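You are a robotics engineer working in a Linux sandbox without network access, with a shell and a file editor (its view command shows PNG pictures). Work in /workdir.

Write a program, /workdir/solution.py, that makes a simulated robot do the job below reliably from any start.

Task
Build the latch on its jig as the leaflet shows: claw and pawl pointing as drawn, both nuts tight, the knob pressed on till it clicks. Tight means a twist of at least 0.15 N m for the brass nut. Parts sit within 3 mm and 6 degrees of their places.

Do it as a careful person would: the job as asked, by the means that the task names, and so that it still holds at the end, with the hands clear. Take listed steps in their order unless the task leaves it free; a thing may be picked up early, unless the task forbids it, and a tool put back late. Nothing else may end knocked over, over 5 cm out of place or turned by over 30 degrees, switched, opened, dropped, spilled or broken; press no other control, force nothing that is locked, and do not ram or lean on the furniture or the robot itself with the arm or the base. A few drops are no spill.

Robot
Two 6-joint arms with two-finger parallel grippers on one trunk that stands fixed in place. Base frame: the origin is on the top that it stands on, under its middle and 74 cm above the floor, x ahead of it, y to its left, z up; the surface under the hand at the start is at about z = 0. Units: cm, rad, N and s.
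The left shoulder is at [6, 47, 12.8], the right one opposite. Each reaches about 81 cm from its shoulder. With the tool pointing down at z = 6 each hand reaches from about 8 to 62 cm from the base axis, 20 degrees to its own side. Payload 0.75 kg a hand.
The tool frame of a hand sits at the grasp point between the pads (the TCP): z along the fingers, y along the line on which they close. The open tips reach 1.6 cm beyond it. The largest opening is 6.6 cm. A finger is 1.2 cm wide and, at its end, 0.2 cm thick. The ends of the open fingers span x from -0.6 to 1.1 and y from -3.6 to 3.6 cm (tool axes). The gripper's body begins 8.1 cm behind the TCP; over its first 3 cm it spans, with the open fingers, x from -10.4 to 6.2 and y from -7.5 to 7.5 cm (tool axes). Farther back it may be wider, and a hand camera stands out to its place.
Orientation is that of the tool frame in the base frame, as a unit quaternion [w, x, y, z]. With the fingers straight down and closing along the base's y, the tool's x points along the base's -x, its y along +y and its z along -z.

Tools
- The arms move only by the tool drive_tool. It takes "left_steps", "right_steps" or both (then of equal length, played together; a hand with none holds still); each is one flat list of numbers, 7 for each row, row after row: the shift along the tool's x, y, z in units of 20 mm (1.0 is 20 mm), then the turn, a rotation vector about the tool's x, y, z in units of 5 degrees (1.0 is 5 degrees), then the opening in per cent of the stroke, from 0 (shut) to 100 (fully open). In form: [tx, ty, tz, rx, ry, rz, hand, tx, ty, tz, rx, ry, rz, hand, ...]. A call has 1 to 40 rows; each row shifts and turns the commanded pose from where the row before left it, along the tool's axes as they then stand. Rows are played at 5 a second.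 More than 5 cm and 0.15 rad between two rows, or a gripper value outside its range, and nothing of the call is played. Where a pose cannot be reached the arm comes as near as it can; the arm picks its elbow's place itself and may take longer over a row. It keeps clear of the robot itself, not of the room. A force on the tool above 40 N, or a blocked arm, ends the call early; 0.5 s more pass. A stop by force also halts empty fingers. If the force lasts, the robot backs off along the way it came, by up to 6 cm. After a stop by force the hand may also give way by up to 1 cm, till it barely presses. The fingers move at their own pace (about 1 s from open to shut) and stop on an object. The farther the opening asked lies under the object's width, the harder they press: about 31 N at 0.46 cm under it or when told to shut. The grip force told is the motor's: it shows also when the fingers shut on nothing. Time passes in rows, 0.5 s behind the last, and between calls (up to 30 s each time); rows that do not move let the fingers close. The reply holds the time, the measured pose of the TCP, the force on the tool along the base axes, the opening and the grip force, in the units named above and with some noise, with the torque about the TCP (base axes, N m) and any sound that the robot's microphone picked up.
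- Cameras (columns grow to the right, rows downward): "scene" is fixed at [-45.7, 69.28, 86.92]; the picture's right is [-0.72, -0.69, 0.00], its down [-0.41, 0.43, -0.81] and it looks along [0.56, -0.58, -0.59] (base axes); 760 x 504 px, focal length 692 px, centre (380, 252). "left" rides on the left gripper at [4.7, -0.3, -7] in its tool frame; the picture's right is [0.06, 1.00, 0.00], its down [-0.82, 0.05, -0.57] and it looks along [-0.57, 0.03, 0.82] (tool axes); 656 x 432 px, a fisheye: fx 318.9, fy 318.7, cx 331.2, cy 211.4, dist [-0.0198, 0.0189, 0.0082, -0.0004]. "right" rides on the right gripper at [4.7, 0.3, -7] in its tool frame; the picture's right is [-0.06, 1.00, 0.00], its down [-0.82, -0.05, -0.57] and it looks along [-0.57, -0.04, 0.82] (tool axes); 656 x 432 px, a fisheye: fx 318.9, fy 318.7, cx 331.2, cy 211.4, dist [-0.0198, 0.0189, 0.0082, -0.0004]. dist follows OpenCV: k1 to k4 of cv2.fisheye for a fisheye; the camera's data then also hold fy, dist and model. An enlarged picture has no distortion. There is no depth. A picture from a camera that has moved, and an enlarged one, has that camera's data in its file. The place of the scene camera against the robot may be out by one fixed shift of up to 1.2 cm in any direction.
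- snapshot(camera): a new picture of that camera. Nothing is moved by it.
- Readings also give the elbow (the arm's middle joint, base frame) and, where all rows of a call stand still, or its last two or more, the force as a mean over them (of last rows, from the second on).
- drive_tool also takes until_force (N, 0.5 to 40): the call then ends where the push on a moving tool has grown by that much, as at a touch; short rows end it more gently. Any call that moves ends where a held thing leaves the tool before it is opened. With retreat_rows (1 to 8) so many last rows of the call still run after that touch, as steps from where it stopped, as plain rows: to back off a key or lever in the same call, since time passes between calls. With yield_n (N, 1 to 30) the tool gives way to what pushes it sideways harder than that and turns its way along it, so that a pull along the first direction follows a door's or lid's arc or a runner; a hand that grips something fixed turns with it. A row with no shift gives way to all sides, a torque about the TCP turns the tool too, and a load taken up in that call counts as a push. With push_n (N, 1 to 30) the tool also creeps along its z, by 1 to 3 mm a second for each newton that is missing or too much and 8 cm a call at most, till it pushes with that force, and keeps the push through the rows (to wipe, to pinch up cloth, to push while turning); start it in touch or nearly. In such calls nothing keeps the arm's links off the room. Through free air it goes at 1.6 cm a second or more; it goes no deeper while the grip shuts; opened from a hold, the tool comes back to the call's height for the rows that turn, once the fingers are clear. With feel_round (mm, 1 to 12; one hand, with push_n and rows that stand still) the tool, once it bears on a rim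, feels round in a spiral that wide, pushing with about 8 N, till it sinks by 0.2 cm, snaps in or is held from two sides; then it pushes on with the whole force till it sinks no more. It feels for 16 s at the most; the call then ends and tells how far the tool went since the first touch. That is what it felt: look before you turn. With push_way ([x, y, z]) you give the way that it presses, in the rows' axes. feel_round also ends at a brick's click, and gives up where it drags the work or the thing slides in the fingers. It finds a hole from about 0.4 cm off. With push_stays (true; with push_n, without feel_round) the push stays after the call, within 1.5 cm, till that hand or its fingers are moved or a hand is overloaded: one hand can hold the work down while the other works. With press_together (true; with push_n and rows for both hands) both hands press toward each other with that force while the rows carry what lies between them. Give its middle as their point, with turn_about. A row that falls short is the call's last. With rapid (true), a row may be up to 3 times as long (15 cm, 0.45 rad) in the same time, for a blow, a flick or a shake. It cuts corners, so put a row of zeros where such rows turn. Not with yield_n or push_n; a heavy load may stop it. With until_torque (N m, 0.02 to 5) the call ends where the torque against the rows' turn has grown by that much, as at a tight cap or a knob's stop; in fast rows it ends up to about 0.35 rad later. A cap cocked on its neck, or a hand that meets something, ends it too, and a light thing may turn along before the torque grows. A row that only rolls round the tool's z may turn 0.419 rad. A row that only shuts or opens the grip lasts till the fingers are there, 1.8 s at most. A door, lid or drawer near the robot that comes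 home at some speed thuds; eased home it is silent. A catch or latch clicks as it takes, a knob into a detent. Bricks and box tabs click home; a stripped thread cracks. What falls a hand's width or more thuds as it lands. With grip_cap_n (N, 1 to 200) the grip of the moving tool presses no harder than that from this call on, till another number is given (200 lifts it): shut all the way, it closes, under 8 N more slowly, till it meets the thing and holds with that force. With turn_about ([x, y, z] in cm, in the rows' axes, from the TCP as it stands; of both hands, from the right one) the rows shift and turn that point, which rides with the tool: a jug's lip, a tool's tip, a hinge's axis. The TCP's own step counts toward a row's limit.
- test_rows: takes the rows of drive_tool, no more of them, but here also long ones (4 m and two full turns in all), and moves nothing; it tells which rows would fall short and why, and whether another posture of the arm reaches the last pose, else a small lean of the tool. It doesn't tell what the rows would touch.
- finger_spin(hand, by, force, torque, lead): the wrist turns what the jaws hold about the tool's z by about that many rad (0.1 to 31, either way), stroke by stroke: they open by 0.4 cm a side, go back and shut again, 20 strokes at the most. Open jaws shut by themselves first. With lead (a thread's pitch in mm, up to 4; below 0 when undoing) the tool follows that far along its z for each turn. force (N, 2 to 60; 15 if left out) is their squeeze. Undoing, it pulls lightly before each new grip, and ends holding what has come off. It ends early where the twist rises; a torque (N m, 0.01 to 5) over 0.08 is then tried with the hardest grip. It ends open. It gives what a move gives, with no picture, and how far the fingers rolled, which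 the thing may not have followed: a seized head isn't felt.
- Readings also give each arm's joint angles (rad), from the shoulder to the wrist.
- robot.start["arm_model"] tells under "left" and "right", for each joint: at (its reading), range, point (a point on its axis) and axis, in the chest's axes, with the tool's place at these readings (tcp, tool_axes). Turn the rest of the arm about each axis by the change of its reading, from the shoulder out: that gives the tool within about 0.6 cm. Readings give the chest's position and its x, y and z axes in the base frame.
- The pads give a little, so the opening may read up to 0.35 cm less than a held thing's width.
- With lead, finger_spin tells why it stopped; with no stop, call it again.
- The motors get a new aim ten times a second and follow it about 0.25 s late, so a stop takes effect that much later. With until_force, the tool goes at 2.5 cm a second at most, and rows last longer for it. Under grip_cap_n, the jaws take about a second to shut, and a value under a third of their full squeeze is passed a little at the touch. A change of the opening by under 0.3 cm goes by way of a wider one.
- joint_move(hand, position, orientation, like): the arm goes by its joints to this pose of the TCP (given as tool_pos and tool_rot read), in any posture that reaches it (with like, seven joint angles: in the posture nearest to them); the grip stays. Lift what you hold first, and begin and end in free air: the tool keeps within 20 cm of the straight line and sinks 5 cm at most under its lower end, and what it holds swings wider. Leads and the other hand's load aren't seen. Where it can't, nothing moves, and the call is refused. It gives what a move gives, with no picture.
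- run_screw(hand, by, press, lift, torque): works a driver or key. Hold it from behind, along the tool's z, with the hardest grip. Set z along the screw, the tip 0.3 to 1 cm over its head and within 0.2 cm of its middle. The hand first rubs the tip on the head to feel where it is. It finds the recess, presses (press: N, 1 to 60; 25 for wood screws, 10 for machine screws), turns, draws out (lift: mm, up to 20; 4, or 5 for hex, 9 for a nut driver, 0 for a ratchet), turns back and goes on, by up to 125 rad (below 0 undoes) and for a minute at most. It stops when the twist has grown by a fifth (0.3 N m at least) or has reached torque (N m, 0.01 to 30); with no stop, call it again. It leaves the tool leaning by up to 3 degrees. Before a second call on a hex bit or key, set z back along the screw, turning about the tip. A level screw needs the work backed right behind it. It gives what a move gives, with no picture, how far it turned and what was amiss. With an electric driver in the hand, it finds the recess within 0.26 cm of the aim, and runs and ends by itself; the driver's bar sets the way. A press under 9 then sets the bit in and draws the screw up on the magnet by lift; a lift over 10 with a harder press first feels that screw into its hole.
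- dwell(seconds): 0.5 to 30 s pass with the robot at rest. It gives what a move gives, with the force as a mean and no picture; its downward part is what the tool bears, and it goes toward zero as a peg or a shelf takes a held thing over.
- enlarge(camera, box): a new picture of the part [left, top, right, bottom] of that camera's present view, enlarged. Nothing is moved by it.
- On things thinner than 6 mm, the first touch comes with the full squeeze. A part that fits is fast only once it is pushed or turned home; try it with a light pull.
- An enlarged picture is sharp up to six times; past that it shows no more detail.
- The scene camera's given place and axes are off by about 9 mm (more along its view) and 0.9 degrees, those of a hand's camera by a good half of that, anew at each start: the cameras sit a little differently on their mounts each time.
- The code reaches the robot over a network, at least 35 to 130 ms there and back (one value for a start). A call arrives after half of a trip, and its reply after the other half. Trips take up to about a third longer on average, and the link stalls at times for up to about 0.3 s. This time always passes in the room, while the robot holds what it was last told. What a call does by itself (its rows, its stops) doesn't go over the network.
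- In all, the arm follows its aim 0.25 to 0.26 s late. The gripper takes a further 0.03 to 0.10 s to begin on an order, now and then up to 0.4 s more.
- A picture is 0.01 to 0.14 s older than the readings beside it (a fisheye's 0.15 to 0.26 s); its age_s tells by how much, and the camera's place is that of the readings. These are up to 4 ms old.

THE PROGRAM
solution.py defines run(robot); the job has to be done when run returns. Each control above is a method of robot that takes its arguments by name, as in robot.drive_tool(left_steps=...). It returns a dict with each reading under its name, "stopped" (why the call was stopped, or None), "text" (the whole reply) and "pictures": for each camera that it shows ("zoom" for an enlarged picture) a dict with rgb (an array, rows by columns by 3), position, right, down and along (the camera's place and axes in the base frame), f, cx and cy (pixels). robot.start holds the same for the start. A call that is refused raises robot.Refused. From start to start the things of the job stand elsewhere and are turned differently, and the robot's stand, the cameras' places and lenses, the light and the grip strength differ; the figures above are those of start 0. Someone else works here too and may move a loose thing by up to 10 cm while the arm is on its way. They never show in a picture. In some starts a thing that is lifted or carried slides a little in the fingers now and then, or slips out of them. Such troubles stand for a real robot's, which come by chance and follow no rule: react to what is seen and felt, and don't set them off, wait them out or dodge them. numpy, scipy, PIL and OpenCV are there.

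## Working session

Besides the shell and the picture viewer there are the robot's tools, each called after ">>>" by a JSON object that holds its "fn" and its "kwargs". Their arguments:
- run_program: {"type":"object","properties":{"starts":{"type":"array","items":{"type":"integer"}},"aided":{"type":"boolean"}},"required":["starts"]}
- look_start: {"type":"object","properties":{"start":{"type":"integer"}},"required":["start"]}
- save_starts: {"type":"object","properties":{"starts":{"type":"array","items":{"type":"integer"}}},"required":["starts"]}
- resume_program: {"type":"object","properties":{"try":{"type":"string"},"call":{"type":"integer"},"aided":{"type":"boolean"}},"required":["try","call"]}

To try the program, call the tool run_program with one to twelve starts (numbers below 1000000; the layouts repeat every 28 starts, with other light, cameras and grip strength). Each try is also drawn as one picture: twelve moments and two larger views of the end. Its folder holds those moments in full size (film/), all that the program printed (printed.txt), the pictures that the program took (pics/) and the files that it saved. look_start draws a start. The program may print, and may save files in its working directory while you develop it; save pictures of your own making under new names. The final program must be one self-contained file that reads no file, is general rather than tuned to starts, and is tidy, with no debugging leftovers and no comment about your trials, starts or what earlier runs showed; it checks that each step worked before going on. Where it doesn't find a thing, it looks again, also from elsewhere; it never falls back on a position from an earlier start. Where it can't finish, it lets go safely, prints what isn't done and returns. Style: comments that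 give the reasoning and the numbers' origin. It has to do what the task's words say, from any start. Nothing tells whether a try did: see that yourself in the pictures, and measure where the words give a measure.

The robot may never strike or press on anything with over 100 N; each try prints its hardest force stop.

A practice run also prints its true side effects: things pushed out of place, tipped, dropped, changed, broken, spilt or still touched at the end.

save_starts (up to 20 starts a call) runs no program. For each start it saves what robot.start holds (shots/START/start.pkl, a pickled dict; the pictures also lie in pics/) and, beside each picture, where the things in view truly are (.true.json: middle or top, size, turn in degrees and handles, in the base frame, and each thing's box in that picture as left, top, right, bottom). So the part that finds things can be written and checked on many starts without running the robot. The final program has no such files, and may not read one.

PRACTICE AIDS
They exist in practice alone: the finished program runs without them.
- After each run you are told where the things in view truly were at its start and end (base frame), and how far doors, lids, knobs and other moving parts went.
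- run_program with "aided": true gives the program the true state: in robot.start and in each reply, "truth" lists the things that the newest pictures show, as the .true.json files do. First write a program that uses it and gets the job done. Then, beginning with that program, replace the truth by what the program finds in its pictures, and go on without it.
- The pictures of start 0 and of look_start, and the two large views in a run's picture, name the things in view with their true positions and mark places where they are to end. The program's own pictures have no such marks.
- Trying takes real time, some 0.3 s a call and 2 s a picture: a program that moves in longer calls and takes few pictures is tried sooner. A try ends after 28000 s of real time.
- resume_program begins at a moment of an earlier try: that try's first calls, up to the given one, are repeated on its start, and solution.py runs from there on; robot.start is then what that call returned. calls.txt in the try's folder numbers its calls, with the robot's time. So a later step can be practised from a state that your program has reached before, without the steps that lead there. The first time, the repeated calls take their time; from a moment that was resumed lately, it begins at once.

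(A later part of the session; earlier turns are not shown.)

```bash
cd /workdir; cat src/a_geom.py src/b_shapes.py src/c_view.py
```

```text
import contextlib
import itertools
import math
from typing import NamedTuple

import cv2
import numpy as np
from scipy.linalg import block_diag
from scipy.spatial.distance import cdist
from scipy.spatial.transform import Rotation


# ----------------------------------------------------------------------------------------------
# Poses. Lengths are in mm, poses are 4 x 4 matrices, and angles are in degrees unless noted.
# ----------------------------------------------------------------------------------------------
UP = np.array([0.0, 0.0, 1.0])


def pose(p=(0, 0, 0), R=None):
    T = np.eye(4)
    T[:3, 3] = p
    if R is not None:
        T[:3, :3] = R
    return T


def turn(axis, degrees):
    i, j = {'x': (1, 2), 'y': (2, 0), 'z': (0, 1)}[axis]
    T = np.eye(4)
    T[i, i] = T[j, j] = math.cos(math.radians(degrees))
    T[j, i] = math.sin(math.radians(degrees))
    T[i, j] = -T[j, i]
    return T


def shift(x, y, z):
    return pose((x, y, z))


def inv(T):
    return pose(-T[:3, :3].T @ T[:3, 3], T[:3, :3].T)


def apply(T, points):
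    return np.asarray(points, float) @ T[:3, :3].T + T[:3, 3]


def twist(T):
    """The shift (mm) and the rotation vector (rad) of a pose."""
    return np.r_[T[:3, 3], Rotation.from_matrix(T[:3, :3]).as_rotvec()]


def untwist(v):
    return pose(v[:3], Rotation.from_rotvec(v[3:]).as_matrix())


def blend(A, B, mm, degrees=3.0):
    """Poses on the straight way from A (left out) to B, in steps of at most that size."""
    way = twist(inv(A) @ B)
    count = max(math.ceil(np.linalg.norm(way[:3]) / mm), math.ceil(np.degrees(np.linalg.norm(way[3:])) / degrees), 1)
    return [A @ untwist(way * (i + 1) / count) for i in range(count)]


def raised(T, mm):
    return shift(0, 0, mm) @ T


def unit(v):
    return v / (np.linalg.norm(v, axis=-1, keepdims=True) + 1e-12)


def cross(a, b):
    a, b = np.asarray(a), np.asarray(b)
    return a[..., [1, 2, 0]] * b[..., [2, 0, 1]] - a[..., [2, 0, 1]] * b[..., [1, 2, 0]]


def yaw_of(T):
    return np.degrees(np.arctan2(T[1, 0] - T[0, 1], T[0, 0] + T[1, 1]))


def tilt_of(T):
    return np.degrees(np.arccos(np.clip(T[2, 2], -1, 1)))


def wrap(angle, period=360.0):
    return (angle + period / 2) % period - period / 2


def adjoint(T):
    """Carries a small twist from the frame T into the frame that T is given in."""
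    R, p = T[:3, :3], T[:3, 3]
    return np.block([[R, cross(p, R.T).T], [np.zeros((3, 3)), R]])


# ----------------------------------------------------------------------------------------------
# Shapes: stacks of rings, kept as edges (to be found in pictures) and triangles (which hide them).
# ----------------------------------------------------------------------------------------------
class Shape:
    def __init__(self, edges, sides, weight, triangles, normals):
        self.edges = edges          # (n, 2, 3) end points
        self.sides = sides          # (n, 2, 3) normals of the two faces that meet there
        self.weight = weight        # (n, 2) trust in the edge as an outline and as a crease
        self.triangles = triangles  # (m, 3, 3)
        self.normals = normals      # (m, 3) outward; a triangle wound against it is a hole

    def __add__(self, other):
        return Shape(*(np.concatenate(pair) for pair in zip(vars(self).values(), vars(other).values())))

    def at(self, T):
        R = T[:3, :3]
        return Shape(apply(T, self.edges), self.sides @ R.T, self.weight,
                     apply(T, self.triangles), self.normals @ R.T)

    def trusted(self, factor):
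        return Shape(self.edges, self.sides, self.weight * factor, self.triangles, self.normals)

    def corners(self):
        return self.edges.reshape(-1, 3)

    def middle(self):
        return (self.corners().min(0) + self.corners().max(0)) / 2

    def radius(self):
        return np.linalg.norm(self.corners() - self.middle(), axis=1).max()

    def dots(self, spacing):
        """Points along the edges, about so far apart."""
        counts = (np.linalg.norm(self.edges[:, 1] - self.edges[:, 0], axis=1) / spacing).astype(int) + 2
        points = np.concatenate([np.linspace(a, b, n) for (a, b), n in zip(self.edges, counts)])
        return points[np.unique(np.round(points / spacing), axis=0, return_index=True)[1]]


def loft(outlines, heights, crease=0.3):
    """The solid through outlines of equally many corners, lowest first; clockwise ones make a hole."""
    ring = np.array([np.c_[o, np.full(len(o), z)] for o, z in zip(outlines, heights)], float)
    ahead = np.roll(ring, -1, axis=1)
    wall = unit(cross(ahead[1:] - ring[:-1], ring[1:] - ahead[:-1]))
    lid = np.broadcast_to(UP, (1,) + ring.shape[1:])
    faces = np.concatenate([-lid, wall, lid])

    def join(*columns):
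        return np.stack(columns, axis=2).reshape(-1, len(columns), 3)

    edges = np.concatenate([join(ring, ahead), join(ring[:-1], ring[1:])])
    sides = np.concatenate([join(faces[:-1], faces[1:]), join(np.roll(wall, 1, axis=1), wall)])
    sharp = (sides[:, 0] * sides[:, 1]).sum(1) < 0.85
    ends, next_ends = ring[[0, -1]], ahead[[0, -1]]
    triangles = np.concatenate([
        join(ring[:-1], ahead[:-1], ahead[1:]), join(ring[:-1], ahead[1:], ring[1:]),
        join(ends[:1] * UP, next_ends[:1], ends[:1]), join(ends[1:] * UP, ends[1:], next_ends[1:])])
    normals = np.concatenate([wall, wall, -lid, lid]).reshape(-1, 3)
    return Shape(edges, sides, np.c_[np.ones(len(edges)), crease * sharp], triangles, normals)


def inset(outline, by):
    along = unit(np.roll(outline, -1, axis=0) - outline)
    left = along[:, ::-1] * [-1, 1]
    before = np.roll(left, 1, axis=0)
    return outline + by * (left + before) / (1 + (left * before).sum(1, keepdims=True))


def plate(outline, z0, z1, bevel=0.0, holes=(), crease=0.3):
    shape = None
    for o in [np.array(outline, float)] + [h[::-1] for h in holes]:
        if bevel:
            part = loft([inset(o, bevel), o, o, inset(o, bevel)], [z0, z0 + bevel, z1 - bevel, z1], crease)
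        else:
            part = loft([o, o], [z0, z1], crease)
        shape = part if shape is None else shape + part
    return shape


def circle(x, y, radius, corners=24, first=0.0):
    a = np.radians(first) + np.arange(corners) * 2 * np.pi / corners
    return np.c_[x + radius * np.cos(a), y + radius * np.sin(a)]


def box(x0, x1, y0, y1):
    return np.array([(x0, y0), (x1, y0), (x1, y1), (x0, y1)], float)


def turned(profile, x=0.0, y=0.0, corners=32, bore=False, crease=0.3):
    """A solid of revolution (or a bore) from (radius, height) pairs."""
    return loft([circle(x, y, r, corners)[::-1 if bore else 1] for r, _ in profile], [z for _, z in profile], crease)


def hidden(points, shape):
    """Which points are covered by the shape; both are given in the camera's frame."""
    corners = shape.triangles.reshape(-1, 3)
    if not len(points) or corners[:, 2].min() > points[:, 2].max():
        return np.zeros(len(points), bool)
    if corners[:, 2].min() > 1:
        rays, own = points[:, :2] / points[:, 2:], corners[:, :2] / corners[:, 2:]
        if (rays.min(0) > own.max(0)).any() or (rays.max(0) < own.min(0)).any():
            return np.zeros(len(points), bool)
    a, b, c = shape.triangles.transpose(1, 0, 2)
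    depth = (shape.normals * a).sum(1)
    front = depth < 0
    a, b, c, normals, depth = a[front], b[front], c[front], shape.normals[front], depth[front]
    winding = np.sign((cross(b - a, c - a) * normals).sum(1)).astype(np.float32)
    # The points are drawn 0.4 mm towards the camera, so that their own faces do not hide them.
    p = (points - 0.4 * unit(points)).astype(np.float32)
    hit = p @ normals.T.astype(np.float32) < depth - 0.05
    for u, v in ((a, b), (b, c), (c, a)):
        hit &= p @ (cross(u, v) * winding[:, None]).T.astype(np.float32) < 0
    return hit @ winding > 0.5


# ----------------------------------------------------------------------------------------------
# The things of the job. The sizes were measured in hand-camera pictures from several sides.
# Every part is drawn as it lies in the leaflet's view from above: x to the right, y to the back.
# ----------------------------------------------------------------------------------------------
PIVOTS = np.array([(-34.05, -3.5), (34.05, 3.5)])  # the pawl's bolt and the claw's bolt
POCKET_FLOOR, JIG_TOP = 22.0, 30.4
HEAD, SHOULDER, BOLT_LENGTH = 8.0, 19.7, 37.0
SHEET, LEVER, STRAP = 2.9, 8.4, 4.0  # thickness of the bracket, of pawl and claw, of the strap
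PIN, PIN_TOP = (-18.4, 28.3), 20.2
NUT_HEIGHT, KNOB_HEIGHT = 15.9, 26.0
FLANGE = shift(0, 53.6, 0) @ turn('x', 66.3)  # x along the flange, y up its outer face, z into it
REST_HEIGHT = 12.0
TIP = 14.5  # how far the fingers' ends lie beyond the TCP


def jig_shape():
    corners = ((51.2, -21.6, -90), (51.2, 42.4, 0), (-51.2, 42.4, 90), (-51.2, -21.6, 180))
    top = np.concatenate([circle(x, y, 3.7, 12, first)[:4] for x, y, first in corners])
    base = plate(box(-74.7, 74.7, -49.2, 49.9), -0.2, 10.7, 0.9)
    base.weight[base.edges[:, :, 2].max(1) < 2] *= 0.3  # its foot is lost in its own shadow
    shape = base + plate(box(-54.9, 54.9, -25.4, 46.1), 10.7, POCKET_FLOOR).trusted(0.4)
    shape += plate(top, POCKET_FLOOR, JIG_TOP, 0, [circle(x, y, 11.8, 6) for x, y in PIVOTS], crease=0.5)
    shape += plate(box(-43.15, 37.15, -46.8, -30.7), 10.7, 10.71, crease=1.0)  # the label
    for x in (-66.15, 66.15):
        for y in (-39.65, 40.25):
            shape += turned([(5.2, 10.7), (5.2, 14.8), (4.6, 15.4)], x, y, 16).trusted(0.3)
    return shape


def bracket_shape():
    outline = [(-49.6, 52.0), (-46.8, 44.3), (-47.9, 37.4), (-52.9, 32.3), (-59.8, 30.3), (-65.9, 30.3),
               (-65.8, 24.3), (-46.9, -14.4), (-41.9, -18.5), (20.0, -51.4), (26.0, -51.6), (26.9, -48.7),
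               (21.9, -40.8), (22.8, -32.6), (30.0, -27.5), (39.0, -30.3), (46.3, -40.6), (52.2, -43.5),
               (59.0, -41.4), (58.8, -33.5), (30.1, 52.2)]
    holes = [circle(*PIVOTS[0], 6.84), circle(*PIVOTS[1], 5.9), circle(-28.9, 19.5, 3.15, 16),
             circle(-18.8, 4.4, 3.15, 16), circle(50.1, -34.5, 4.1, 16)]
    hook = [(-0.5, 1.2), (13.4, 1.2), (13.4, 11.3), (5.6, 11.3), (5.6, 16.2), (8.1, 16.2), (8.1, 20), (-0.5, 20)]
    return (plate(outline, 0, SHEET, 0.35, holes)
            + plate(box(-49.9, 29.7, 1, 18.9), 0, 2.4, 0.3).at(FLANGE).trusted(0.6)
            + plate(hook, 0, 2.3, 0.3).at(shift(42.5, 8.6, 0) @ turn('z', 107.5) @ turn('x', 102)).trusted(0.3))


def pawl_shape():
    outline = [(-25.4, 22.3), (-10.7, -1.2), (-8.3, -6.7), (-3.6, -10.0), (2.2, -10.4), (45.3, -2.1),
               (45.0, 3.7), (7.3, 11.1), (-11.2, 33.3), (-19.2, 37.2), (-26.9, 31.3)]
    return (plate(outline, 0, LEVER, 0.55, [circle(0, 0, 5.8)], crease=0.6)
            + turned([(2.95, LEVER), (2.95, PIN_TOP - 0.9), (2.05, PIN_TOP)], *PIN, corners=20, crease=0.6))


def claw_shape():
    outline = [(-20, -2), (-15, -7), (-17, -29), (-13, -43), (-8, -43), (-7, -20), (-2, -15.5), (6, -15.5),
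               (11, -20), (11, -38), (15.9, -38), (18, -17), (8.1, -1.5), (7.6, 3.1), (4.9, 6.6), (0.6, 8.2),
               (-2.9, 7.5), (-5.7, 5.7), (-6.9, 4), (-21, 4)]
    return plate(outline, 0, LEVER, 0.55, [circle(0, 0, 5.8)])


def strap_shape():
    half = np.linalg.norm(PIVOTS[1])
    outline = np.r_[circle(half, 0, 9.5, 12, -90)[:7], circle(-half, 0, 9.5, 12, 90)[:7]]
    return plate(outline, 0, STRAP, 0.55, [circle(-half, 0, 4.5), circle(half, 0, 4.5)])


def rest_shape(length):
    """Two bars and the low link between them, on which the bracket or the strap lies ready."""
    return (plate(box(-30, -20, -length / 2, length / 2), 0, REST_HEIGHT, 0.4)
            + plate(box(20, 30, -length / 2, length / 2), 0, REST_HEIGHT, 0.4)
            + plate(box(-20, 20, -5, 5), 0, 6, 0.4).trusted(0.3))


def leaflet_shape():
    """The board, leaning back from the middle of its foot. The unseen ribs make its face an obstacle."""
    ribs = [plate(box(-200, 200, y, y + 27), -1.5, -1).trusted(0) for y in range(27, 270, 54)]
    return sum(ribs, plate(box(-210, 210, 0, 297), -2, 0, crease=1.0)).at(shift(0, 0, 4) @ turn('x', 61.5))


def fingers_shape(opening, slack=0.0):
    """Both fingers in the tool's frame, each grown by slack. Only their wedges are true to size."""
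    wedge = [(-26, -15.85, 16.95, 3.95, 19.0), (TIP, -1.2, 8.8, -0.15, 1.55)]  # z, x from, to, y from, to
    root = [(-62, -18, 22, 7.5, 27), (-54, -24, 29, 7, 27), (-46, -23, 30, 6, 26), (-38, -20, 21, 5.2, 23), wedge[0]]
    fingers = []
    for side, (levels, trust) in itertools.product((1, -1), ((wedge, 1), (root, 0))):
        outlines = [box(x0 - slack, x1 + slack, *sorted(side * (opening / 2 + y) for y in (y0 - slack, y1 + slack)))
                    for _, x0, x1, y0, y1 in levels]
        fingers.append(loft(outlines, [level[0] + slack for level in levels], 0.5).trusted(trust))
    shape = sum(fingers[1:], fingers[0])
    shape.weight[shape.edges[:, :, 2].max(1) < -20] = 0
    return shape


SHAPES = {
    'leaflet': leaflet_shape(), 'bracket rest': rest_shape(60), 'strap rest': rest_shape(40),
    'jig': jig_shape(), 'bracket': bracket_shape(), 'pawl': pawl_shape(), 'claw': claw_shape(), 'strap': strap_shape(),
    'bolt': plate(circle(0, 0, 10.97, 6), 0, HEAD, 0.55, crease=0.6) + turned(
        [(5.38, HEAD), (5.38, SHOULDER - 1.35), (3.97, SHOULDER), (3.97, BOLT_LENGTH - 1.1), (2.87, BOLT_LENGTH)],
        crease=0.6),
    'nut': turned([(9.4, 0), (10.25, 1), (10.25, NUT_HEIGHT - 1), (9.4, NUT_HEIGHT)], crease=0.5) + turned(
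        [(5.1, 0), (4.4, 0.7), (4.4, NUT_HEIGHT - 0.7), (5.1, NUT_HEIGHT)], bore=True, crease=0.5),
    'knob': turned([(7.35, 0), (7.95, 0.6), (7.95, 14), (9.17, 18.2), (9.17, 23), (7, KNOB_HEIGHT)]),
}


# ----------------------------------------------------------------------------------------------
# Pictures, and fitting the shapes' edges to them.
# ----------------------------------------------------------------------------------------------
class Body:
    """A shape at a pose."""

    def __init__(self, shape, T):
        self.shape, self.T = shape, T


class View:
    """A pinhole picture; T is the camera's pose (x right, y down, z along the view)."""

    def __init__(self, picture):
        self.T = self.told = camera_pose(picture)
        self.rgb = np.asarray(picture['rgb'])[..., :3]
        self.size = np.array(self.rgb.shape[1::-1])
        self.f = float(picture['f'])
        self.centre = np.array([picture['cx'], picture['cy']]) - 0.5
        self.cache = {}

    def pixels(self, points):
        """Where points of the camera's frame appear."""
        return self.f * points[..., :2] / np.maximum(points[..., 2:], 1e-3) + self.centre

    def project(self, points):
        return self.pixels(apply(inv(self.T), points))

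    def on_level(self, pixels, height=0.0):
        """Where the rays through these pixels meet the level of that height."""
        rays = np.insert((pixels - self.centre) / self.f, 2, 1.0, axis=-1) @ self.T[:3, :3].T
        return self.T[:3, 3] + rays * (height - self.T[2, 3]) / np.minimum(rays[..., 2:], -1e-3)

    def scale(self, point):
        """Pixels per mm at that point."""
        return self.f / max(apply(inv(self.T), point)[2], 10.0)

    def inside(self, pixels, margin=3):
        return ((pixels > margin) & (pixels < self.size - 1 - margin)).all(-1)

    def sample(self, pixels, blur):
        if blur not in self.cache:
            self.cache[blur] = cv2.GaussianBlur(self.rgb.astype(np.float32), (0, 0), blur)
        grid = pixels.reshape(len(pixels), -1, 2).astype(np.float32)
        colours = cv2.remap(self.cache[blur], grid, None, cv2.INTER_LINEAR, borderMode=cv2.BORDER_REPLICATE)
        return colours.reshape(pixels.shape[:-1] + (3,))

    def edge_maps(self, cell):
        """For each of 8 directions, how clear an edge each cell of the picture holds (0 to 1)."""
        if 'edges' not in self.cache:
            image = cv2.GaussianBlur(self.rgb.astype(np.float32), (0, 0), 0.9)
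            fine = image - cv2.GaussianBlur(image, (0, 0), 3.0)
            gx, gy = cv2.Sobel(fine, -1, 1, 0) / 8, cv2.Sobel(fine, -1, 0, 1) / 8
            xx, yy, xy = (cv2.blur((a * b).sum(2), (3, 3)) for a, b in ((gx, gx), (gy, gy), (gx, gy)))
            power = np.hypot(xx - yy, 2 * xy)
            strength, angle = power / (power + (1 + 0.015 * image.mean(2)) ** 2), np.arctan2(2 * xy, xx - yy)
            self.cache['edges'] = [strength * np.clip(2 * np.cos(angle - k * math.pi / 4) - 1, 0, 1) for k in range(8)]
        if ('edges', cell) not in self.cache:
            pooled = [cv2.dilate(m, np.ones((cell, cell), np.uint8))[cell // 2::cell, cell // 2::cell]
                      for m in self.cache['edges']]
            maps = np.array([cv2.GaussianBlur(m, (0, 0), 0.7) for m in pooled])
            self.cache['edges', cell] = maps - 0.5 * maps.mean(0)  # clutter has edges in all directions
        return self.cache['edges', cell]

    def colours(self):
        """Masks of the four colours of the job's things, told from the table's by ratios, which shadows keep."""
        if 'colours' not in self.cache:
            red, green, blue = np.log(cv2.GaussianBlur(self.rgb.astype(np.float32), (0, 0), 1.0) + 10).transpose(2, 0, 1)
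            warm, yellow = red - blue, green - (red + blue) / 2
            # The table is the warmest of the large, bright faces. Against it, steel and black paint read
            # about -0.22, the strap -1.1, brass +0.65 and the knob +0.9 with a yellow of -0.5.
            plain = (green > np.percentile(green, 75) - 0.5) & (np.abs(warm - 0.25) < 0.3)
            warm -= np.percentile(warm[plain], 80) if plain.any() else 0.3
            self.cache['colours'] = {'grey': (warm < -0.125) & (warm > -0.6), 'blue': warm < -0.6,
                                     'brass': (warm > 0.25) & (yellow > -0.1), 'red': (warm > 0.25) & (yellow < -0.2)}
        return self.cache['colours']

    def silhouette(self, body):
        """The pixels that a body covers."""
        shape, mask = body.shape.at(inv(self.T) @ body.T), np.zeros(self.size[::-1], bool)
        corners = self.pixels(shape.corners())
        low, high = (np.clip(v, 0, self.size).astype(int) for v in (corners.min(0), corners.max(0) + 2))
        if (high > low).all():
            step = int(max(high - low) / 130) + 1
            grid = np.mgrid[low[0]:high[0]:step, low[1]:high[1]:step].T + (step - 1) / 2
            far = 5000 * np.insert((grid - self.centre) / self.f, 2, 1.0, axis=2)
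            covered = hidden(far.reshape(-1, 3), shape).reshape(grid.shape[:2]).repeat(step, 0).repeat(step, 1)
            mask[low[1]:high[1], low[0]:high[0]] = covered[:high[1] - low[1], :high[0] - low[0]]
        return mask


def grown(mask, pixels):
    return cv2.distanceTransform((~mask).astype(np.uint8), cv2.DIST_L2, 3) <= pixels


def camera_pose(picture):
    axes = np.array([picture['right'], picture['down'], picture['along']], float).T
    return pose(np.array(picture['position']) * 10, Rotation.from_matrix(axes).as_matrix())


class Trace:
    """Points along the edges of a body that a view should show, where other bodies do not cover them."""

    def __init__(self, view, body, others=(), most=600):
        self.view, self.body = view, body
        shape = body.shape.at(inv(view.T) @ body.T)
        facing = (shape.sides * shape.edges[:, :1]).sum(2) < 0
        weight = np.where(facing[:, 0] != facing[:, 1], shape.weight[:, 0], shape.weight[:, 1] * facing[:, 0])
        ends = view.pixels(shape.edges)
        length = np.linalg.norm(ends[:, 1] - ends[:, 0], axis=1)
        length = np.minimum(length, 3000) * (weight > 0) * (shape.edges[:, :, 2].min(1) > 10)
        total = np.cumsum(length)
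        spacing = max(np.clip(total[-1] / 150, 2, 5), total[-1] / (3 * most))
        marks = np.arange(spacing / 2, total[-1], spacing)
        index = np.searchsorted(total, marks)
        part = (1 - (total[index] - marks) / length[index])[:, None]
        points = shape.edges[index, 0] * (1 - part) + shape.edges[index, 1] * part
        keep = np.flatnonzero(~hidden(points, shape))
        possible = weight[index[keep]].sum()
        keep = keep[view.inside(view.pixels(points[keep]))]
        for other in others:
            if other is not body and len(keep):
                keep = keep[~hidden(points[keep], other.shape.at(inv(view.T) @ other.T))]
        self.shown = weight[index[keep]].sum() / max(possible, 1e-9)
        keep = keep[::len(keep) // most + 1]
        self.weight = weight[index[keep]]
        a, b = body.shape.edges[index[keep]].transpose(1, 0, 2)
        self.points, self.along = a + part[keep] * (b - a), unit(b - a)
        self.scale = view.scale(apply(body.T, body.shape.middle()))

    def place(self):
        """The points' pixels and the edges' normals there, at the body's present pose."""
        T = inv(self.view.T) @ self.body.T
        at = self.view.pixels(apply(T, self.points))
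        along = unit(self.view.pixels(apply(T, self.points + 0.1 * self.along)) - at)
        return at, along[:, ::-1] * [-1, 1]

    def slide(self, reach):
        """The shift in the picture (pixels) that lays the edges best onto it, and its merit."""
        if not len(self.points):
            return np.zeros(2), 0.0
        at, normal = self.place()
        cell = int(np.clip(round(reach / 14), 2, 6))
        n = int(reach / cell) + 1
        if ('padded', cell, n) not in self.view.cache:
            self.view.cache['padded', cell, n] = np.pad(self.view.edge_maps(cell), ((0, 0), (n, n + 1), (n, n + 1)))
        windows = np.lib.stride_tricks.sliding_window_view(
            self.view.cache['padded', cell, n], (2 * n + 1, 2 * n + 1), axis=(1, 2))
        bins = np.round(np.arctan2(normal[:, 1], normal[:, 0]) * 8 / np.pi).astype(int) % 8
        x, y = ((at + 0.5) // cell).astype(int).T
        merit = np.tensordot(self.weight.astype(np.float32), windows[bins, y, x], 1) / (self.weight.sum() + 5)
        away = np.arange(-n, n + 1) / n
        merit *= 1 - 0.1 * (away[:, None] ** 2 + away[None] ** 2)
        row, column = np.unravel_index(merit.argmax(), merit.shape)
        return np.array([column - n, row - n], float) * cell, float(merit.max())

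    def search(self, reach):
        """Find, for each point, the likeliest step in colour across the edge within reach (pixels)."""
        at, self.normal = self.place()
        step = max(0.5, reach / 12)
        offsets = np.arange(-14, 15) * step
        along = self.normal[:, ::-1] * [-1, 1]
        grid = (at[:, None, None] + offsets[None, :, None, None] * self.normal[:, None, None]
                + np.array([-2.0, 0, 2.0])[None, None, :, None] * along[:, None, None])
        colour = self.view.sample(grid, 0.7 if step < 1 else 1.2).mean(2)
        slope = (colour[:, 2:] - colour[:, :-2]) / 2
        # A shadow's soft rim is a wide slope and an edge a narrow one: take the wide part away.
        wide = cv2.blur(slope, (9, 1), borderType=cv2.BORDER_REPLICATE)
        sharp = np.maximum(((slope - wide) * unit(slope)).sum(2), 0) / min(step, 1)
        strength = sharp / (sharp + 2 + 0.03 * colour[:, 1:-1].mean(2))
        peak = (sharp[:, 1:-1] >= sharp[:, :-2]) & (sharp[:, 1:-1] > sharp[:, 2:])
        merit = peak * strength[:, 1:-1] * np.exp(-(offsets[2:-2] / reach) ** 2)
        best = merit.argmax(1) + 1
        rows = np.arange(len(best))
        before, here, after = (sharp[rows, best + k] for k in (-1, 0, 1))
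        fine = np.clip(0.5 * (before - after) / np.minimum(before - 2 * here + after, -1e-6), -0.5, 0.5)
        self.found = at + (offsets[best + 1] + fine * step)[:, None] * self.normal
        self.strength = strength[rows, best] * (merit.max(1) > 0)

    def misses(self):
        return ((self.view.project(apply(self.body.T, self.points)) - self.found) * self.normal).sum(1)

    def pull(self, reach):
        """Normal equations (H, g) for a small twist of the body that would remove the misses."""
        misses = self.misses()
        slopes = np.einsum('ni,nij->nj', self.normal, pixel_slopes(self.view, self.body.T, self.points))
        # An edge is good to half a pixel and 0.12 mm of shape; its points share these errors,
        # so a whole body counts for no more than 25 independent ones.
        error = max(math.hypot(0.5, 0.12 * self.scale), 0.25 * reach)
        weight = self.weight * np.clip(2.5 * self.strength, 0, 1) / (1 + (misses / (1.6 * error)) ** 2) ** 2
        weight *= min(0.3, 25 / self.weight.sum()) / error ** 2
        return slopes.T @ (slopes * weight[:, None]), slopes.T @ (misses * weight)

    def support(self):
        """The share of the points that have a clear edge right under them."""
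        if not len(self.points):
            return 0.0
        good = np.clip(2.5 * self.strength, 0, 1) * (np.abs(self.misses()) < max(1.1, 0.3 * self.scale))
        return float((good * self.weight).sum() / (self.weight.sum() + 2))


def pixel_slopes(view, T, points):
    """How the pixels of a body's points move with a small twist of the body, as (n, 2, 6)."""
    to_camera = inv(view.T) @ T
    p = apply(to_camera, points)
    R = to_camera[:3, :3]
    shifts = view.f / p[:, 2, None, None] * (R[:2] - (p[:, :2] / p[:, 2:])[:, :, None] * R[2])
    return np.concatenate([shifts, cross(points[:, None], shifts)], axis=2)


def likeliest(view, shape, poses, covariance, reach, others=()):
    """Slide each of the poses over the picture; returns them as moved, the best first, with their merits."""
    tried = []
    for T in poses:
        trace = Trace(view, Body(shape, T), others, most=200)
        pixels, merit = trace.slide(reach)
        G = pixel_slopes(view, T, shape.middle()[None])[0][:, :3]
        C = covariance[:3, :3]
        tried.append((merit, T @ shift(*C @ G.T @ np.linalg.solve(G @ C @ G.T + np.eye(2), pixels))))
    return sorted(tried, key=lambda pair: -pair[0])


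def fit(view, body, expected, covariance, others, reach):
    """Pull the body's edges onto the picture, searching less far in each round; returns its trace.

    The body was expected at that pose, with that covariance.
    """
    prior = np.linalg.inv(covariance)
    for i, r in enumerate([r for r in (17, 12, 9, 6, 4, 3, 2.5, 2.5) if r <= reach]):
        if i % 3 == 0:
            trace = Trace(view, body, others)
        if not len(trace.points):
            break
        trace.search(r)
        for _ in range(3):
            H, g = trace.pull(r)
            body.T = body.T @ untwist(np.linalg.solve(H + prior, -g - prior @ twist(inv(expected) @ body.T)))
    return trace


def locate(view, shape, expected, covariance, others=()):
    """Fit a shape that is expected at about this pose. If that is vague, start from several guesses."""
    points = np.vstack([shape.middle(), shape.corners()[::len(shape.corners()) // 30 + 1]])
    G = pixel_slopes(view, expected, points)
    place, form = (math.sqrt(np.einsum('nij,jk,nik->n', g, covariance, g).max()) for g in (G[:1], G - G[0]))
    if place + form < 3.5:
        return fit(view, Body(shape, expected), expected, covariance, others, max(4, 2.6 * (place + form)))
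    # Sliding covers the place in the picture; the guesses cover what is left, in steps of a few pixels.
    gain = covariance @ G[0].T @ np.linalg.inv(G[0] @ covariance @ G[0].T + np.eye(2))
    draws = np.random.default_rng(0).standard_normal((int(min(form ** 1.5, 60)), 6))
    draws = 1.2 * draws @ np.linalg.cholesky(covariance).T @ (np.eye(6) - gain @ G[0]).T
    guesses = [expected] + [expected @ untwist(draw) for draw in draws]
    slid = likeliest(view, shape, guesses, covariance, min(3 * place + 4, 200), others)
    starts = zip([T for _, T in slid[:2] + slid], (6, 6, 12, 12, 17, 17)[:2 + int(form)])
    traces = [fit(view, Body(shape, T), expected, covariance, others, reach) for T, reach in starts]

    def merit(trace):
        return trace.support() - 0.004 * surprise(expected, trace.body.T, covariance)

    best = max(traces, key=merit)
    return max(best, fit(view, Body(shape, best.body.T), expected, covariance, others, 12), key=merit)


def surprise(expected, found, covariance):
    """The squared distance of two poses, in standard deviations."""
    away = twist(inv(expected) @ found)
    return away @ np.linalg.solve(covariance, away)


def spread(T, about, mm, degrees, axes=None):
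    """The covariance of a pose's twist, for errors of a point of the body along the base's or other axes."""
    sigma = np.r_[np.broadcast_to(mm, 3), np.radians(np.broadcast_to(degrees, 3))]
    carry = adjoint(inv(T) @ pose(apply(T, about), axes))
    return carry @ np.diag(sigma ** 2) @ carry.T
```

```bash
cd /workdir; cat src/d_arm.py src/e_filter.py
```

```text
# ----------------------------------------------------------------------------------------------
# The arms. Joint angles are in rad and always as read; poses of the tool are true ones.
# ----------------------------------------------------------------------------------------------
JOINTS = [0, 1, 3, 4, 5, 6]  # the third of the seven listed joints does not exist on these arms
DOWN = pose(R=np.diag([-1.0, 1.0, -1.0]))  # fingers straight down, closing along the base's y
STROKE = 66.0
# Usable ranges: inside the true ones, and away from the stretched elbow and the straight wrist.
LOWEST, HIGHEST = np.array([-2.2, -1.3, 0.5, -2.0, 0.35, -2.95]), np.array([2.2, 1.2, 3.0, 2.0, 2.1, 2.95])
# Measured from aims and readings of each joint: where it rests against its aim and how much farther
# friction holds it back (in rad, and in rad per N m of weight), and its stiffness (N mm per rad).
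SAG = np.array([(0, -6, 6, 0, 1, 0), (0, 3.6, 0, 7.5, 2, 0)]) / 1000
FRICTION = np.array([(2.7, 3, 5, 3, 3, 3), (0, 1.3, 0, 0, 0, 0)]) / 1000
STIFFNESS = np.array([100, 120, 100, 25, 25, 25]) * 1000
# The hand as balls in the tool's frame (x, y, z, radius): rail, motor, wrist and the two cameras.
HAND = np.array([(0, 50, -96, 34), (0, -50, -96, 34), (0, 0, -100, 40), (0, 0, -150, 45), (0, 0, -200, 45),
                 (47, 0, -80, 17), (-45, 0, -135, 25), (-77, 0, -112, 36)], float)


class Trouble(Exception):
    """Something did not go as planned; the step may be tried again."""


class Stopped(Trouble):
    """The robot ended a move early."""


class Missing(Trouble):
    """A part is not where it was believed to be."""

    def __init__(self, thing):
        super().__init__(f'the {thing.kind} is lost from sight')
        self.thing = thing


class Arm:
    """One arm: its joints, how far their readings are off, and where it has been told to be."""

    def __init__(self, robot, side):
        self.robot, self.side = robot, side
        model = robot.start['arm_model'][side]
        at, axes = np.array(model['at'])[JOINTS], np.array(model['axis'])[JOINTS]
        points = np.vstack([np.array(model['point'])[JOINTS], model['tcp']]) * 10
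        self.shoulder = points[1] + np.array(robot.start['chest position']) * 10
        upper, fore, tool = np.diff(points[[1, 2, 4, 6]], axis=0)
        self.upper, self.fore, self.tool = np.linalg.norm([upper, fore, tool], axis=1)
        self.bend = math.atan2(upper @ cross(axes[1], UP), upper[2]) - at[1]  # the upper arm's lean at zero
        self.sign = np.sign([axes[0][2], 1, 1, axes[3] @ fore, 1, axes[5] @ tool])
        # Offsets of the six joints, their give under weight, and the twist of the camera on its mount.
        self.errors = np.zeros(18)
        self.load, self.clicked = None, False
        self.read(robot.start)
        self.lens = robot.start['pictures'][side]
        self.camera_mount = inv(self.told) @ camera_pose(self.lens)
        self.lag, self.grip, self.verdicts, self.set_out = np.zeros(6), 100.0, {}, (self.q, self.q)
        self.setbacks = []  # postures in which something went wrong
        self.forget_aim()

    # --- Geometry

    def frames(self, q):
        """The frames of the six joints, each with z along its link, and that of the tool."""
        a = np.degrees(q * self.sign)
        waist = shift(*self.shoulder) @ turn('z', a[0])
        upper = waist @ turn('y', a[1] + math.degrees(self.bend))
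        fore = upper @ shift(0, 0, self.upper) @ turn('y', a[2] - math.degrees(self.bend))
        rolled = fore @ shift(0, 0, self.fore) @ turn('z', a[3])
        wrist = rolled @ turn('y', a[4])
        hand = wrist @ turn('z', a[5])
        return waist, upper, fore, rolled, wrist, hand, hand @ shift(0, 0, self.tool)

    def screws(self, q):
        """The twist, in the base frame, of a unit turn of each joint, as columns."""
        frames = self.frames(q)
        axes = np.array([T[:3, k] for T, k in zip(frames, (2, 1, 1, 2, 1, 2))]) * self.sign[:, None]
        return np.c_[cross([T[:3, 3] for T in frames[:6]], axes), axes].T

    def torques(self, q, point, force):
        """The joints' torques (N mm) of a force at a point of the hand."""
        return self.screws(q).T @ np.r_[force, cross(point, force)]

    def weight_torques(self, q):
        """Roughly what the arm's own weight, some 15 N at the hand, asks of each joint (N m)."""
        return self.torques(q, apply(self.frames(q)[6], (0, 0, -130)), -15 * UP) / 1000

    def offsets(self, q):
        return self.errors[:6] + self.errors[6:12] * self.weight_torques(q)

    def pose_at(self, q):
        return self.frames(q + self.offsets(q))[6]

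    def elbow_angles(self, out, up):
        """Shoulder and elbow for a wrist that far out from the shoulder and above it, or None."""
        cosine = (out ** 2 + up ** 2 - self.upper ** 2 - self.fore ** 2) / (2 * self.upper * self.fore)
        if abs(cosine) > 1:
            return None
        fold = math.acos(cosine)
        lean = math.atan2(out, up) - math.atan2(self.fore * math.sin(fold), self.upper + self.fore * cosine)
        return lean - self.bend, fold + self.bend

    def inverse(self, T):
        """The joint angles of the plain chain for a pose, elbow up, or None."""
        x, y, z = T[:3, 3] - self.tool * T[:3, 2] - self.shoulder
        waist, angles = math.atan2(y, x), self.elbow_angles(math.hypot(x, y), z)
        if angles is None:
            return None
        R = (turn('z', math.degrees(waist)) @ turn('y', math.degrees(sum(angles)))).T @ T
        wrist = math.atan2(R[1, 2], R[0, 2]), math.acos(np.clip(R[2, 2], -1, 1)), math.atan2(R[2, 1], -R[2, 0])
        return np.r_[waist, angles, wrist] * self.sign

    def joints_for(self, T, slack=0.0):
        """The readings at which the tool truly is at T, or None if they are not usable."""
        q = self.inverse(T)
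        if q is None:
            return None
        q = q - self.offsets(q)
        return q if (q > LOWEST - slack).all() and (q < HIGHEST + slack).all() else None

    def between(self, start, end, mm=30.0, rad=0.12):
        """Postures from start (left out) to end; the wrist's radius and height change evenly, so it never dips."""
        def polar(q):
            x, y, z = self.frames(q)[4][:3, 3] - self.shoulder
            return np.array([q[0], math.hypot(x, y), z, q[3], q[1] + q[2] + q[4], q[5]])

        a, b = polar(start), polar(end)
        change = np.abs(b - a)
        angles = change[3] + change[4]
        travel = math.hypot(change[0] * max(a[1], b[1]), change[1], change[2]) + self.tool * angles
        count = max(math.ceil(travel / mm), math.ceil((change[0] + angles + change[5]) / rad), 1)
        path = []
        for waist, out, up, roll, pitch, spin in np.linspace(a, b, count + 1)[1:]:
            lean, fold = self.elbow_angles(out, up)
            path.append(np.array([waist, lean, fold, roll, pitch - lean - fold, spin]))
        return path

    def tucked(self, waist, spin=0.0):
        """A posture with the hand drawn in and pointing down, some 18 cm over the table."""
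        lean, fold = self.elbow_angles(260, 265)
        return np.array([waist, lean, fold, 0, math.pi - lean - fold - 0.15, spin])

    def line(self, T, mm, start=None):
        """Postures along the straight way to a pose."""
        start = self.pose_at(self.wanted) if start is None else start
        path = [self.joints_for(step, slack=0.09) for step in blend(start, T, mm)]
        if any(q is None for q in path):
            raise Trouble(f'the {self.side} hand cannot reach along its way')
        return path

    def balls(self, q, opening):
        """Links, hand and the roots of the fingers as balls in the base frame; the links come first."""
        frames = self.frames(q + self.errors[:6])
        links = [np.r_[apply(frames[k], (0, 0, z)), r] for k, r in ((1, 45), (2, 38)) for z in (70, 140, 210, 280)]
        hand = np.vstack([HAND] + [(3, side * (opening / 2 + 15), -52, 30) for side in (1, -1)])
        return np.vstack([links, np.c_[apply(frames[6], hand[:, :3]), hand[:, 3]]]), frames[6]

    def foot(self):
        """The arm's foot as balls, from its plate up to the shoulder."""
        x, y, z = self.shoulder
        return np.vstack([np.c_[circle(x, y, 92, 16), np.zeros(16), np.full(16, 16)], (x, y, 40, 75), (x, y, z, 60)])

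    # --- Readings

    def read(self, reply):
        w, x, y, z = reply[self.side + '_tool_rot']
        self.told = pose(np.array(reply[self.side + '_tool_pos']) * 10, Rotation.from_quat([x, y, z, w]).as_matrix())
        # The pose is told more finely than the angles, so these are worked out from it.
        listed, q = np.array(reply[self.side + '_joint angles'])[JOINTS], self.inverse(self.told)
        self.q = q if q is not None and np.abs(q - listed).max() < 0.03 else listed
        self.opening = reply[self.side + '_opening'] * 10
        self.force = np.array(reply[self.side + '_wrist_force'])
        self.torque = np.array(reply[self.side + '_torque'])
        self.clicked |= 'snap' in reply['text'] or 'click' in reply['text']

    @property
    def T(self):
        return self.pose_at(self.q)

    def camera(self, told):
        """The true pose of the camera, from the one that a picture tells."""
        return self.T @ inv(self.frames(self.q)[6]) @ told @ untwist(self.errors[12:])

    def slopes(self):
        """The tool's twist in the base frame for a unit change of each joint's offset and give."""
        screws = self.screws(self.q + self.offsets(self.q))
        return np.c_[screws, screws * self.weight_torques(self.q)]

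    def nudge(self, change):
        self.errors += change

    # --- Moves

    def call(self, control, **arguments):
        """Run one of the robot's controls. After a stop, the aim that the motors hold is no longer known."""
        try:
            reply = getattr(self.robot, control)(**arguments)
        except self.robot.Refused as refusal:
            self.forget_aim()
            raise Trouble(str(refusal)) from refusal
        self.read(reply)
        if reply['stopped']:
            self.forget_aim()
        if self.load and self.opening < 1:
            raise Missing(self.load)
        return reply

    def forget_aim(self):
        self.wanted, self.heading, self.aim_known = self.q, np.zeros(6), False
        self.aim = self.aim_for(self.q)

    def aim_for(self, q, push=0.0):
        """The aim that leads each joint by its sag and, in the way that it turns, by its friction.

        A push (N, downwards) is asked of the joints by their stiffness: an aim that just lay lower
        would also swing the soft wrist, and shove the work sideways.
        """
        weight = self.weight_torques(q)
        lead = self.heading * (FRICTION[0] + FRICTION[1] * np.abs(weight)) - SAG[0] - SAG[1] * weight - self.lag
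        return q + lead + self.torques(q, self.frames(q)[6][:3, 3], -push * UP) / STIFFNESS

    def restate_aim(self):
        """Rows are steps from the last aim; a joint move on the spot says outright where that is."""
        aim = self.aim
        T = self.frames(aim)[6]
        x, y, z, w = Rotation.from_matrix(T[:3, :3]).as_quat().tolist()
        reply = self.call('joint_move', hand=self.side, position=(T[:3, 3] / 10).tolist(), orientation=[w, x, y, z],
                          like=np.insert(aim, 2, 0).tolist())
        self.aim_known = not reply['stopped']

    def rows(self, start, end):
        """The rows from one aim to another, each within the drive's limits of 5 cm and 0.15 rad."""
        step = twist(inv(self.frames(start)[6]) @ self.frames(end)[6])
        pieces = max(1, math.ceil(np.linalg.norm(step[:3]) / 48), math.ceil(np.linalg.norm(step[3:]) / 0.145))
        stops = [self.frames(aim)[6] for aim in np.linspace(start, end, pieces + 1)]
        steps = [twist(inv(before) @ after) for before, after in itertools.pairwise(stops)]
        return [[*step[:3] / 20, *np.degrees(step[3:]) / 5, self.grip] for step in steps]

    def permitted(self, T):
        """Whether the robot's own guard, which keeps wide of its foot and its mast, lets the tool go there."""
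        to_foot = (self.shoulder - T[:3, 3]) * (1, 1, 0)
        if np.linalg.norm(to_foot) > 280 and np.linalg.norm(T[:2, 3]) > 200:
            return True
        q = self.joints_for(shift(*4 * unit(to_foot)) @ T, slack=0.09)
        if q is None:
            return False
        step = twist(inv(self.frames(self.aim)[6]) @ self.frames(q)[6])
        row = [*step[:3] / 20, *np.degrees(step[3:]) / 5, self.grip]
        key = tuple(np.round(q / 0.02))
        if key not in self.verdicts:
            self.verdicts[key] = self.robot.test_rows(**{self.side + '_steps': np.ravel(row).tolist()})['text']
        return 'no clear posture' not in self.verdicts[key]

    def follow(self, path, push=0.0, rest=0):
        """Lead the joints through these postures, one a row, then stand for `rest` rows."""
        if not self.aim_known:
            self.restate_aim()
        rows, self.set_out = [], (self.q, self.wanted)
        for q in path:
            self.heading = np.clip(self.heading + 2 * (q - self.wanted) / FRICTION[0], -1, 1)
            self.wanted, before, self.aim = q, self.aim, self.aim_for(q, push)
            rows += self.rows(before, self.aim)
        self.play(rows, rest)

    def roll(self, to, step=0.4, rest=0, **stops):
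        """Turn the last joint alone; rows that do no more than that may be this long (rad)."""
        if not self.aim_known:
            self.restate_aim()
        change = (to - self.wanted[5]) * np.eye(6)[5]
        count = int(abs(change[5]) / step) + 1
        self.wanted, self.aim = self.wanted + change, self.aim + change
        self.play([[0, 0, 0, 0, 0, self.sign[5] * np.degrees(change[5]) / 5 / count, self.grip]] * count, rest, **stops)

    def play(self, rows, rest, **stops):
        rows = rows + [[0, 0, 0, 0, 0, 0, self.grip]] * rest
        for first in range(0, len(rows), 40):
            steps = {self.side + '_steps': np.ravel(rows[first:first + 40]).tolist()}
            reply = self.call('drive_tool', **steps, **stops)
            if reply['stopped']:
                raise Stopped(reply['stopped'])
            if 'out of reach' in reply['text']:
                self.forget_aim()
                raise Trouble(f'the {self.side} arm fell short')

    def learn_lag(self, gain):
        """In free air, what is left between the readings and the wanted posture is more lag.

        A joint that stands still while its aim comes up from behind tells nothing of that.
        """
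        error, went, asked = self.q - self.wanted, self.q - self.set_out[0], self.wanted - self.set_out[1]
        waiting = (np.abs(went) < 0.3 * np.abs(asked)) & (error * asked > 0) & (np.abs(asked) > 0.001)
        self.lag = np.clip(self.lag + gain * error * ~waiting, -0.05, 0.05)

    def set_opening(self, mm):
        self.grip = float(np.clip(100 * mm / STROKE, 0, 100))
        self.follow([], rest=3)


# ----------------------------------------------------------------------------------------------
# What is known. The joints' readings are off by degrees, but steadily so: one Kalman filter holds
# these errors together with the poses of all things, and every picture improves them all.
# ----------------------------------------------------------------------------------------------
# Spread of the joints' offsets (rad), of their give (rad per N m) and of a camera on its mount.
ARM_ERRORS = np.r_[np.radians([0.6, 0.7, 0.7, 2.5, 2.0, 2.0]), 1e-6, 0.002, 0.002, 0.002, 0.002, 1e-6,
                   [6.0] * 3, [0.008] * 3]
ARM_DRIFT = np.r_[np.radians([0.03, 0.03, 0.03, 0.1, 0.1, 0.1]), np.zeros(12)]  # from one posture to a far one


class Thing:
    """`local` is its pose on its holder: a hand, another thing, or None for the table."""

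    def __init__(self, kind, shape=None):
        self.kind, self.shape = kind, shape or SHAPES[kind]
        self.dots = self.shape.dots(max(4.0, self.shape.radius() / 12))
        self.holder, self.local = None, np.eye(4)

    @property
    def T(self):
        return self.holder.T @ self.local if self.holder else self.local

    def middle(self):
        return apply(self.T, self.shape.middle())

    def nudge(self, change):
        self.local = self.local @ untwist(change)


class Filter:
    def __init__(self, arms):
        self.rows, self.P = {}, np.zeros((0, 0))
        self.last_seen_from = {arm: arm.q for arm in arms}
        for arm in arms:
            self.reset(arm, np.diag(ARM_ERRORS ** 2))

    def reset(self, entry, covariance):
        if entry not in self.rows:
            self.rows[entry] = slice(len(self.P), len(self.P) + len(covariance))
            self.P = block_diag(self.P, covariance)
        rows = self.rows[entry]
        self.P[rows], self.P[:, rows] = 0, 0
        self.P[rows, rows] = covariance

    def put(self, thing, holder, local, mm, degrees):
        """Say anew where a thing is on its holder, and how well that is known along the holder's axes."""
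        thing.holder, thing.local = holder, local
        self.reset(thing, spread(local, thing.shape.middle(), mm, degrees))

    def loosen(self, thing, mm, degrees, about=None, axes=None):
        """The thing may have moved on its holder by this much, turning about that point of it."""
        rows, about = self.rows[thing], thing.shape.middle() if about is None else about
        self.P[rows, rows] += spread(thing.local, about, mm, degrees, axes)

    def drift(self, arm, amount):
        rows = self.rows[arm]
        self.P[rows, rows] += np.diag(ARM_DRIFT ** 2) * amount

    def slopes(self, entry):
        """The twist, in the base frame, of a thing or a tool for a unit change of each unknown."""
        J = np.zeros((6, len(self.P)))
        while isinstance(entry, Thing):
            J[:, self.rows[entry]] = adjoint(entry.T)
            entry = entry.holder
        if entry:
            J[:, self.rows[entry]] = np.c_[entry.slopes(), np.zeros((6, 6))]
        return J

    def hand_over(self, thing, holder):
        """The thing stays where it is but goes with another holder from now on."""
        T, F = thing.T, np.eye(len(self.P))
        F[self.rows[thing]] = adjoint(inv(T)) @ (self.slopes(thing) - self.slopes(holder))
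        self.P = F @ self.P @ F.T
        thing.holder, thing.local = holder, inv(holder.T) @ T if holder else T

    def doubt(self, thing, against):
        """The spread (mm) of the thing's middle against another thing or a hand, in its worst direction."""
        J = (adjoint(inv(pose(thing.middle()))) @ (self.slopes(thing) - self.slopes(against)))[:3]
        return math.sqrt(np.linalg.eigvalsh(J @ self.P @ J.T)[-1])

    def begin_view(self, arm, picture):
        self.drift(arm, min(np.abs(arm.q - self.last_seen_from[arm]).sum(), 1.0))
        self.last_seen_from[arm] = arm.q
        view = View(picture)
        view.T = arm.camera(view.told)
        return view

    def expect(self, arm, view, thing):
        """How the thing's pose in the picture depends on the unknowns, and how uncertain it is."""
        camera = self.slopes(arm)
        camera[:, self.rows[arm].stop - 6:self.rows[arm].stop] = adjoint(view.T)
        J = adjoint(inv(thing.T)) @ (self.slopes(thing) - camera)
        # The readings are steady to 0.1 mm. A size is good to as much and half a pixel, which tells on distance.
        ray = thing.middle() - view.T[:3, 3]
        axes = Rotation.align_vectors([ray], [UP])[0].as_matrix()
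        along = 0.1 + math.hypot(0.1, 0.5 / view.scale(thing.middle())) * np.linalg.norm(ray) / thing.shape.radius()
        return J, J @ self.P @ J.T + spread(thing.T, thing.shape.middle(), (0.1, 0.1, along), 0.15, axes)

    def observe(self, arm, view, thing, others=(), least=0.55, stray=None):
        """Find the thing in the picture. If enough of its edges are there, learn from it and say True.

        It may have strayed by so much (mm, degrees), and has if that fits clearly better.
        """
        others = [other for other in others if other is not thing]
        J, S = self.expect(arm, view, thing)
        trace = locate(view, thing.shape, thing.T, S, others)
        if stray and (trace.support() < 0.9 or surprise(thing.T, trace.body.T, S) > 16):
            wide = S + spread(thing.local, thing.shape.middle(), *stray)
            moved = locate(view, thing.shape, thing.T, wide, others)
            better = moved.support() > trace.support() + 0.04 and surprise(thing.T, moved.body.T, S) > 6
            if moved.support() > least and (better or surprise(thing.T, trace.body.T, S) > 16):
                note('STRAYED', thing.kind, trace.support(), moved.support())
                self.loosen(thing, *stray)
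                trace, S = moved, wide
        if trace.support() < least or trace.shown < 0.12 or surprise(thing.T, trace.body.T, S) > 40:
            return False
        # The slopes hold for small changes only, so after a first step the fit is made again from there.
        seen = inv(view.T) @ trace.body.T
        self.correct(self.P @ J.T @ np.linalg.solve(S, twist(inv(thing.T) @ trace.body.T)), arm, view)
        step = twist(inv(thing.T) @ view.T @ seen)
        if np.linalg.norm(step[:3]) > 0.5:
            J, S = self.expect(arm, view, thing)
            trace = fit(view, Body(thing.shape, view.T @ seen), thing.T, S, others, 4)
            self.correct(self.P @ J.T @ np.linalg.solve(S, twist(inv(thing.T) @ trace.body.T)), arm, view)
            seen = inv(view.T) @ trace.body.T
        trace.body.T = view.T @ seen
        H, PJ = trace.pull(2.5)[0], self.P @ J.T
        self.P -= PJ @ np.linalg.solve(np.eye(6) + H @ S, H) @ PJ.T
        self.P = (self.P + self.P.T) / 2
        return True

    def correct(self, change, arm, view):
        for entry, rows in self.rows.items():
            entry.nudge(change[rows])
        view.T = arm.camera(view.told)
```

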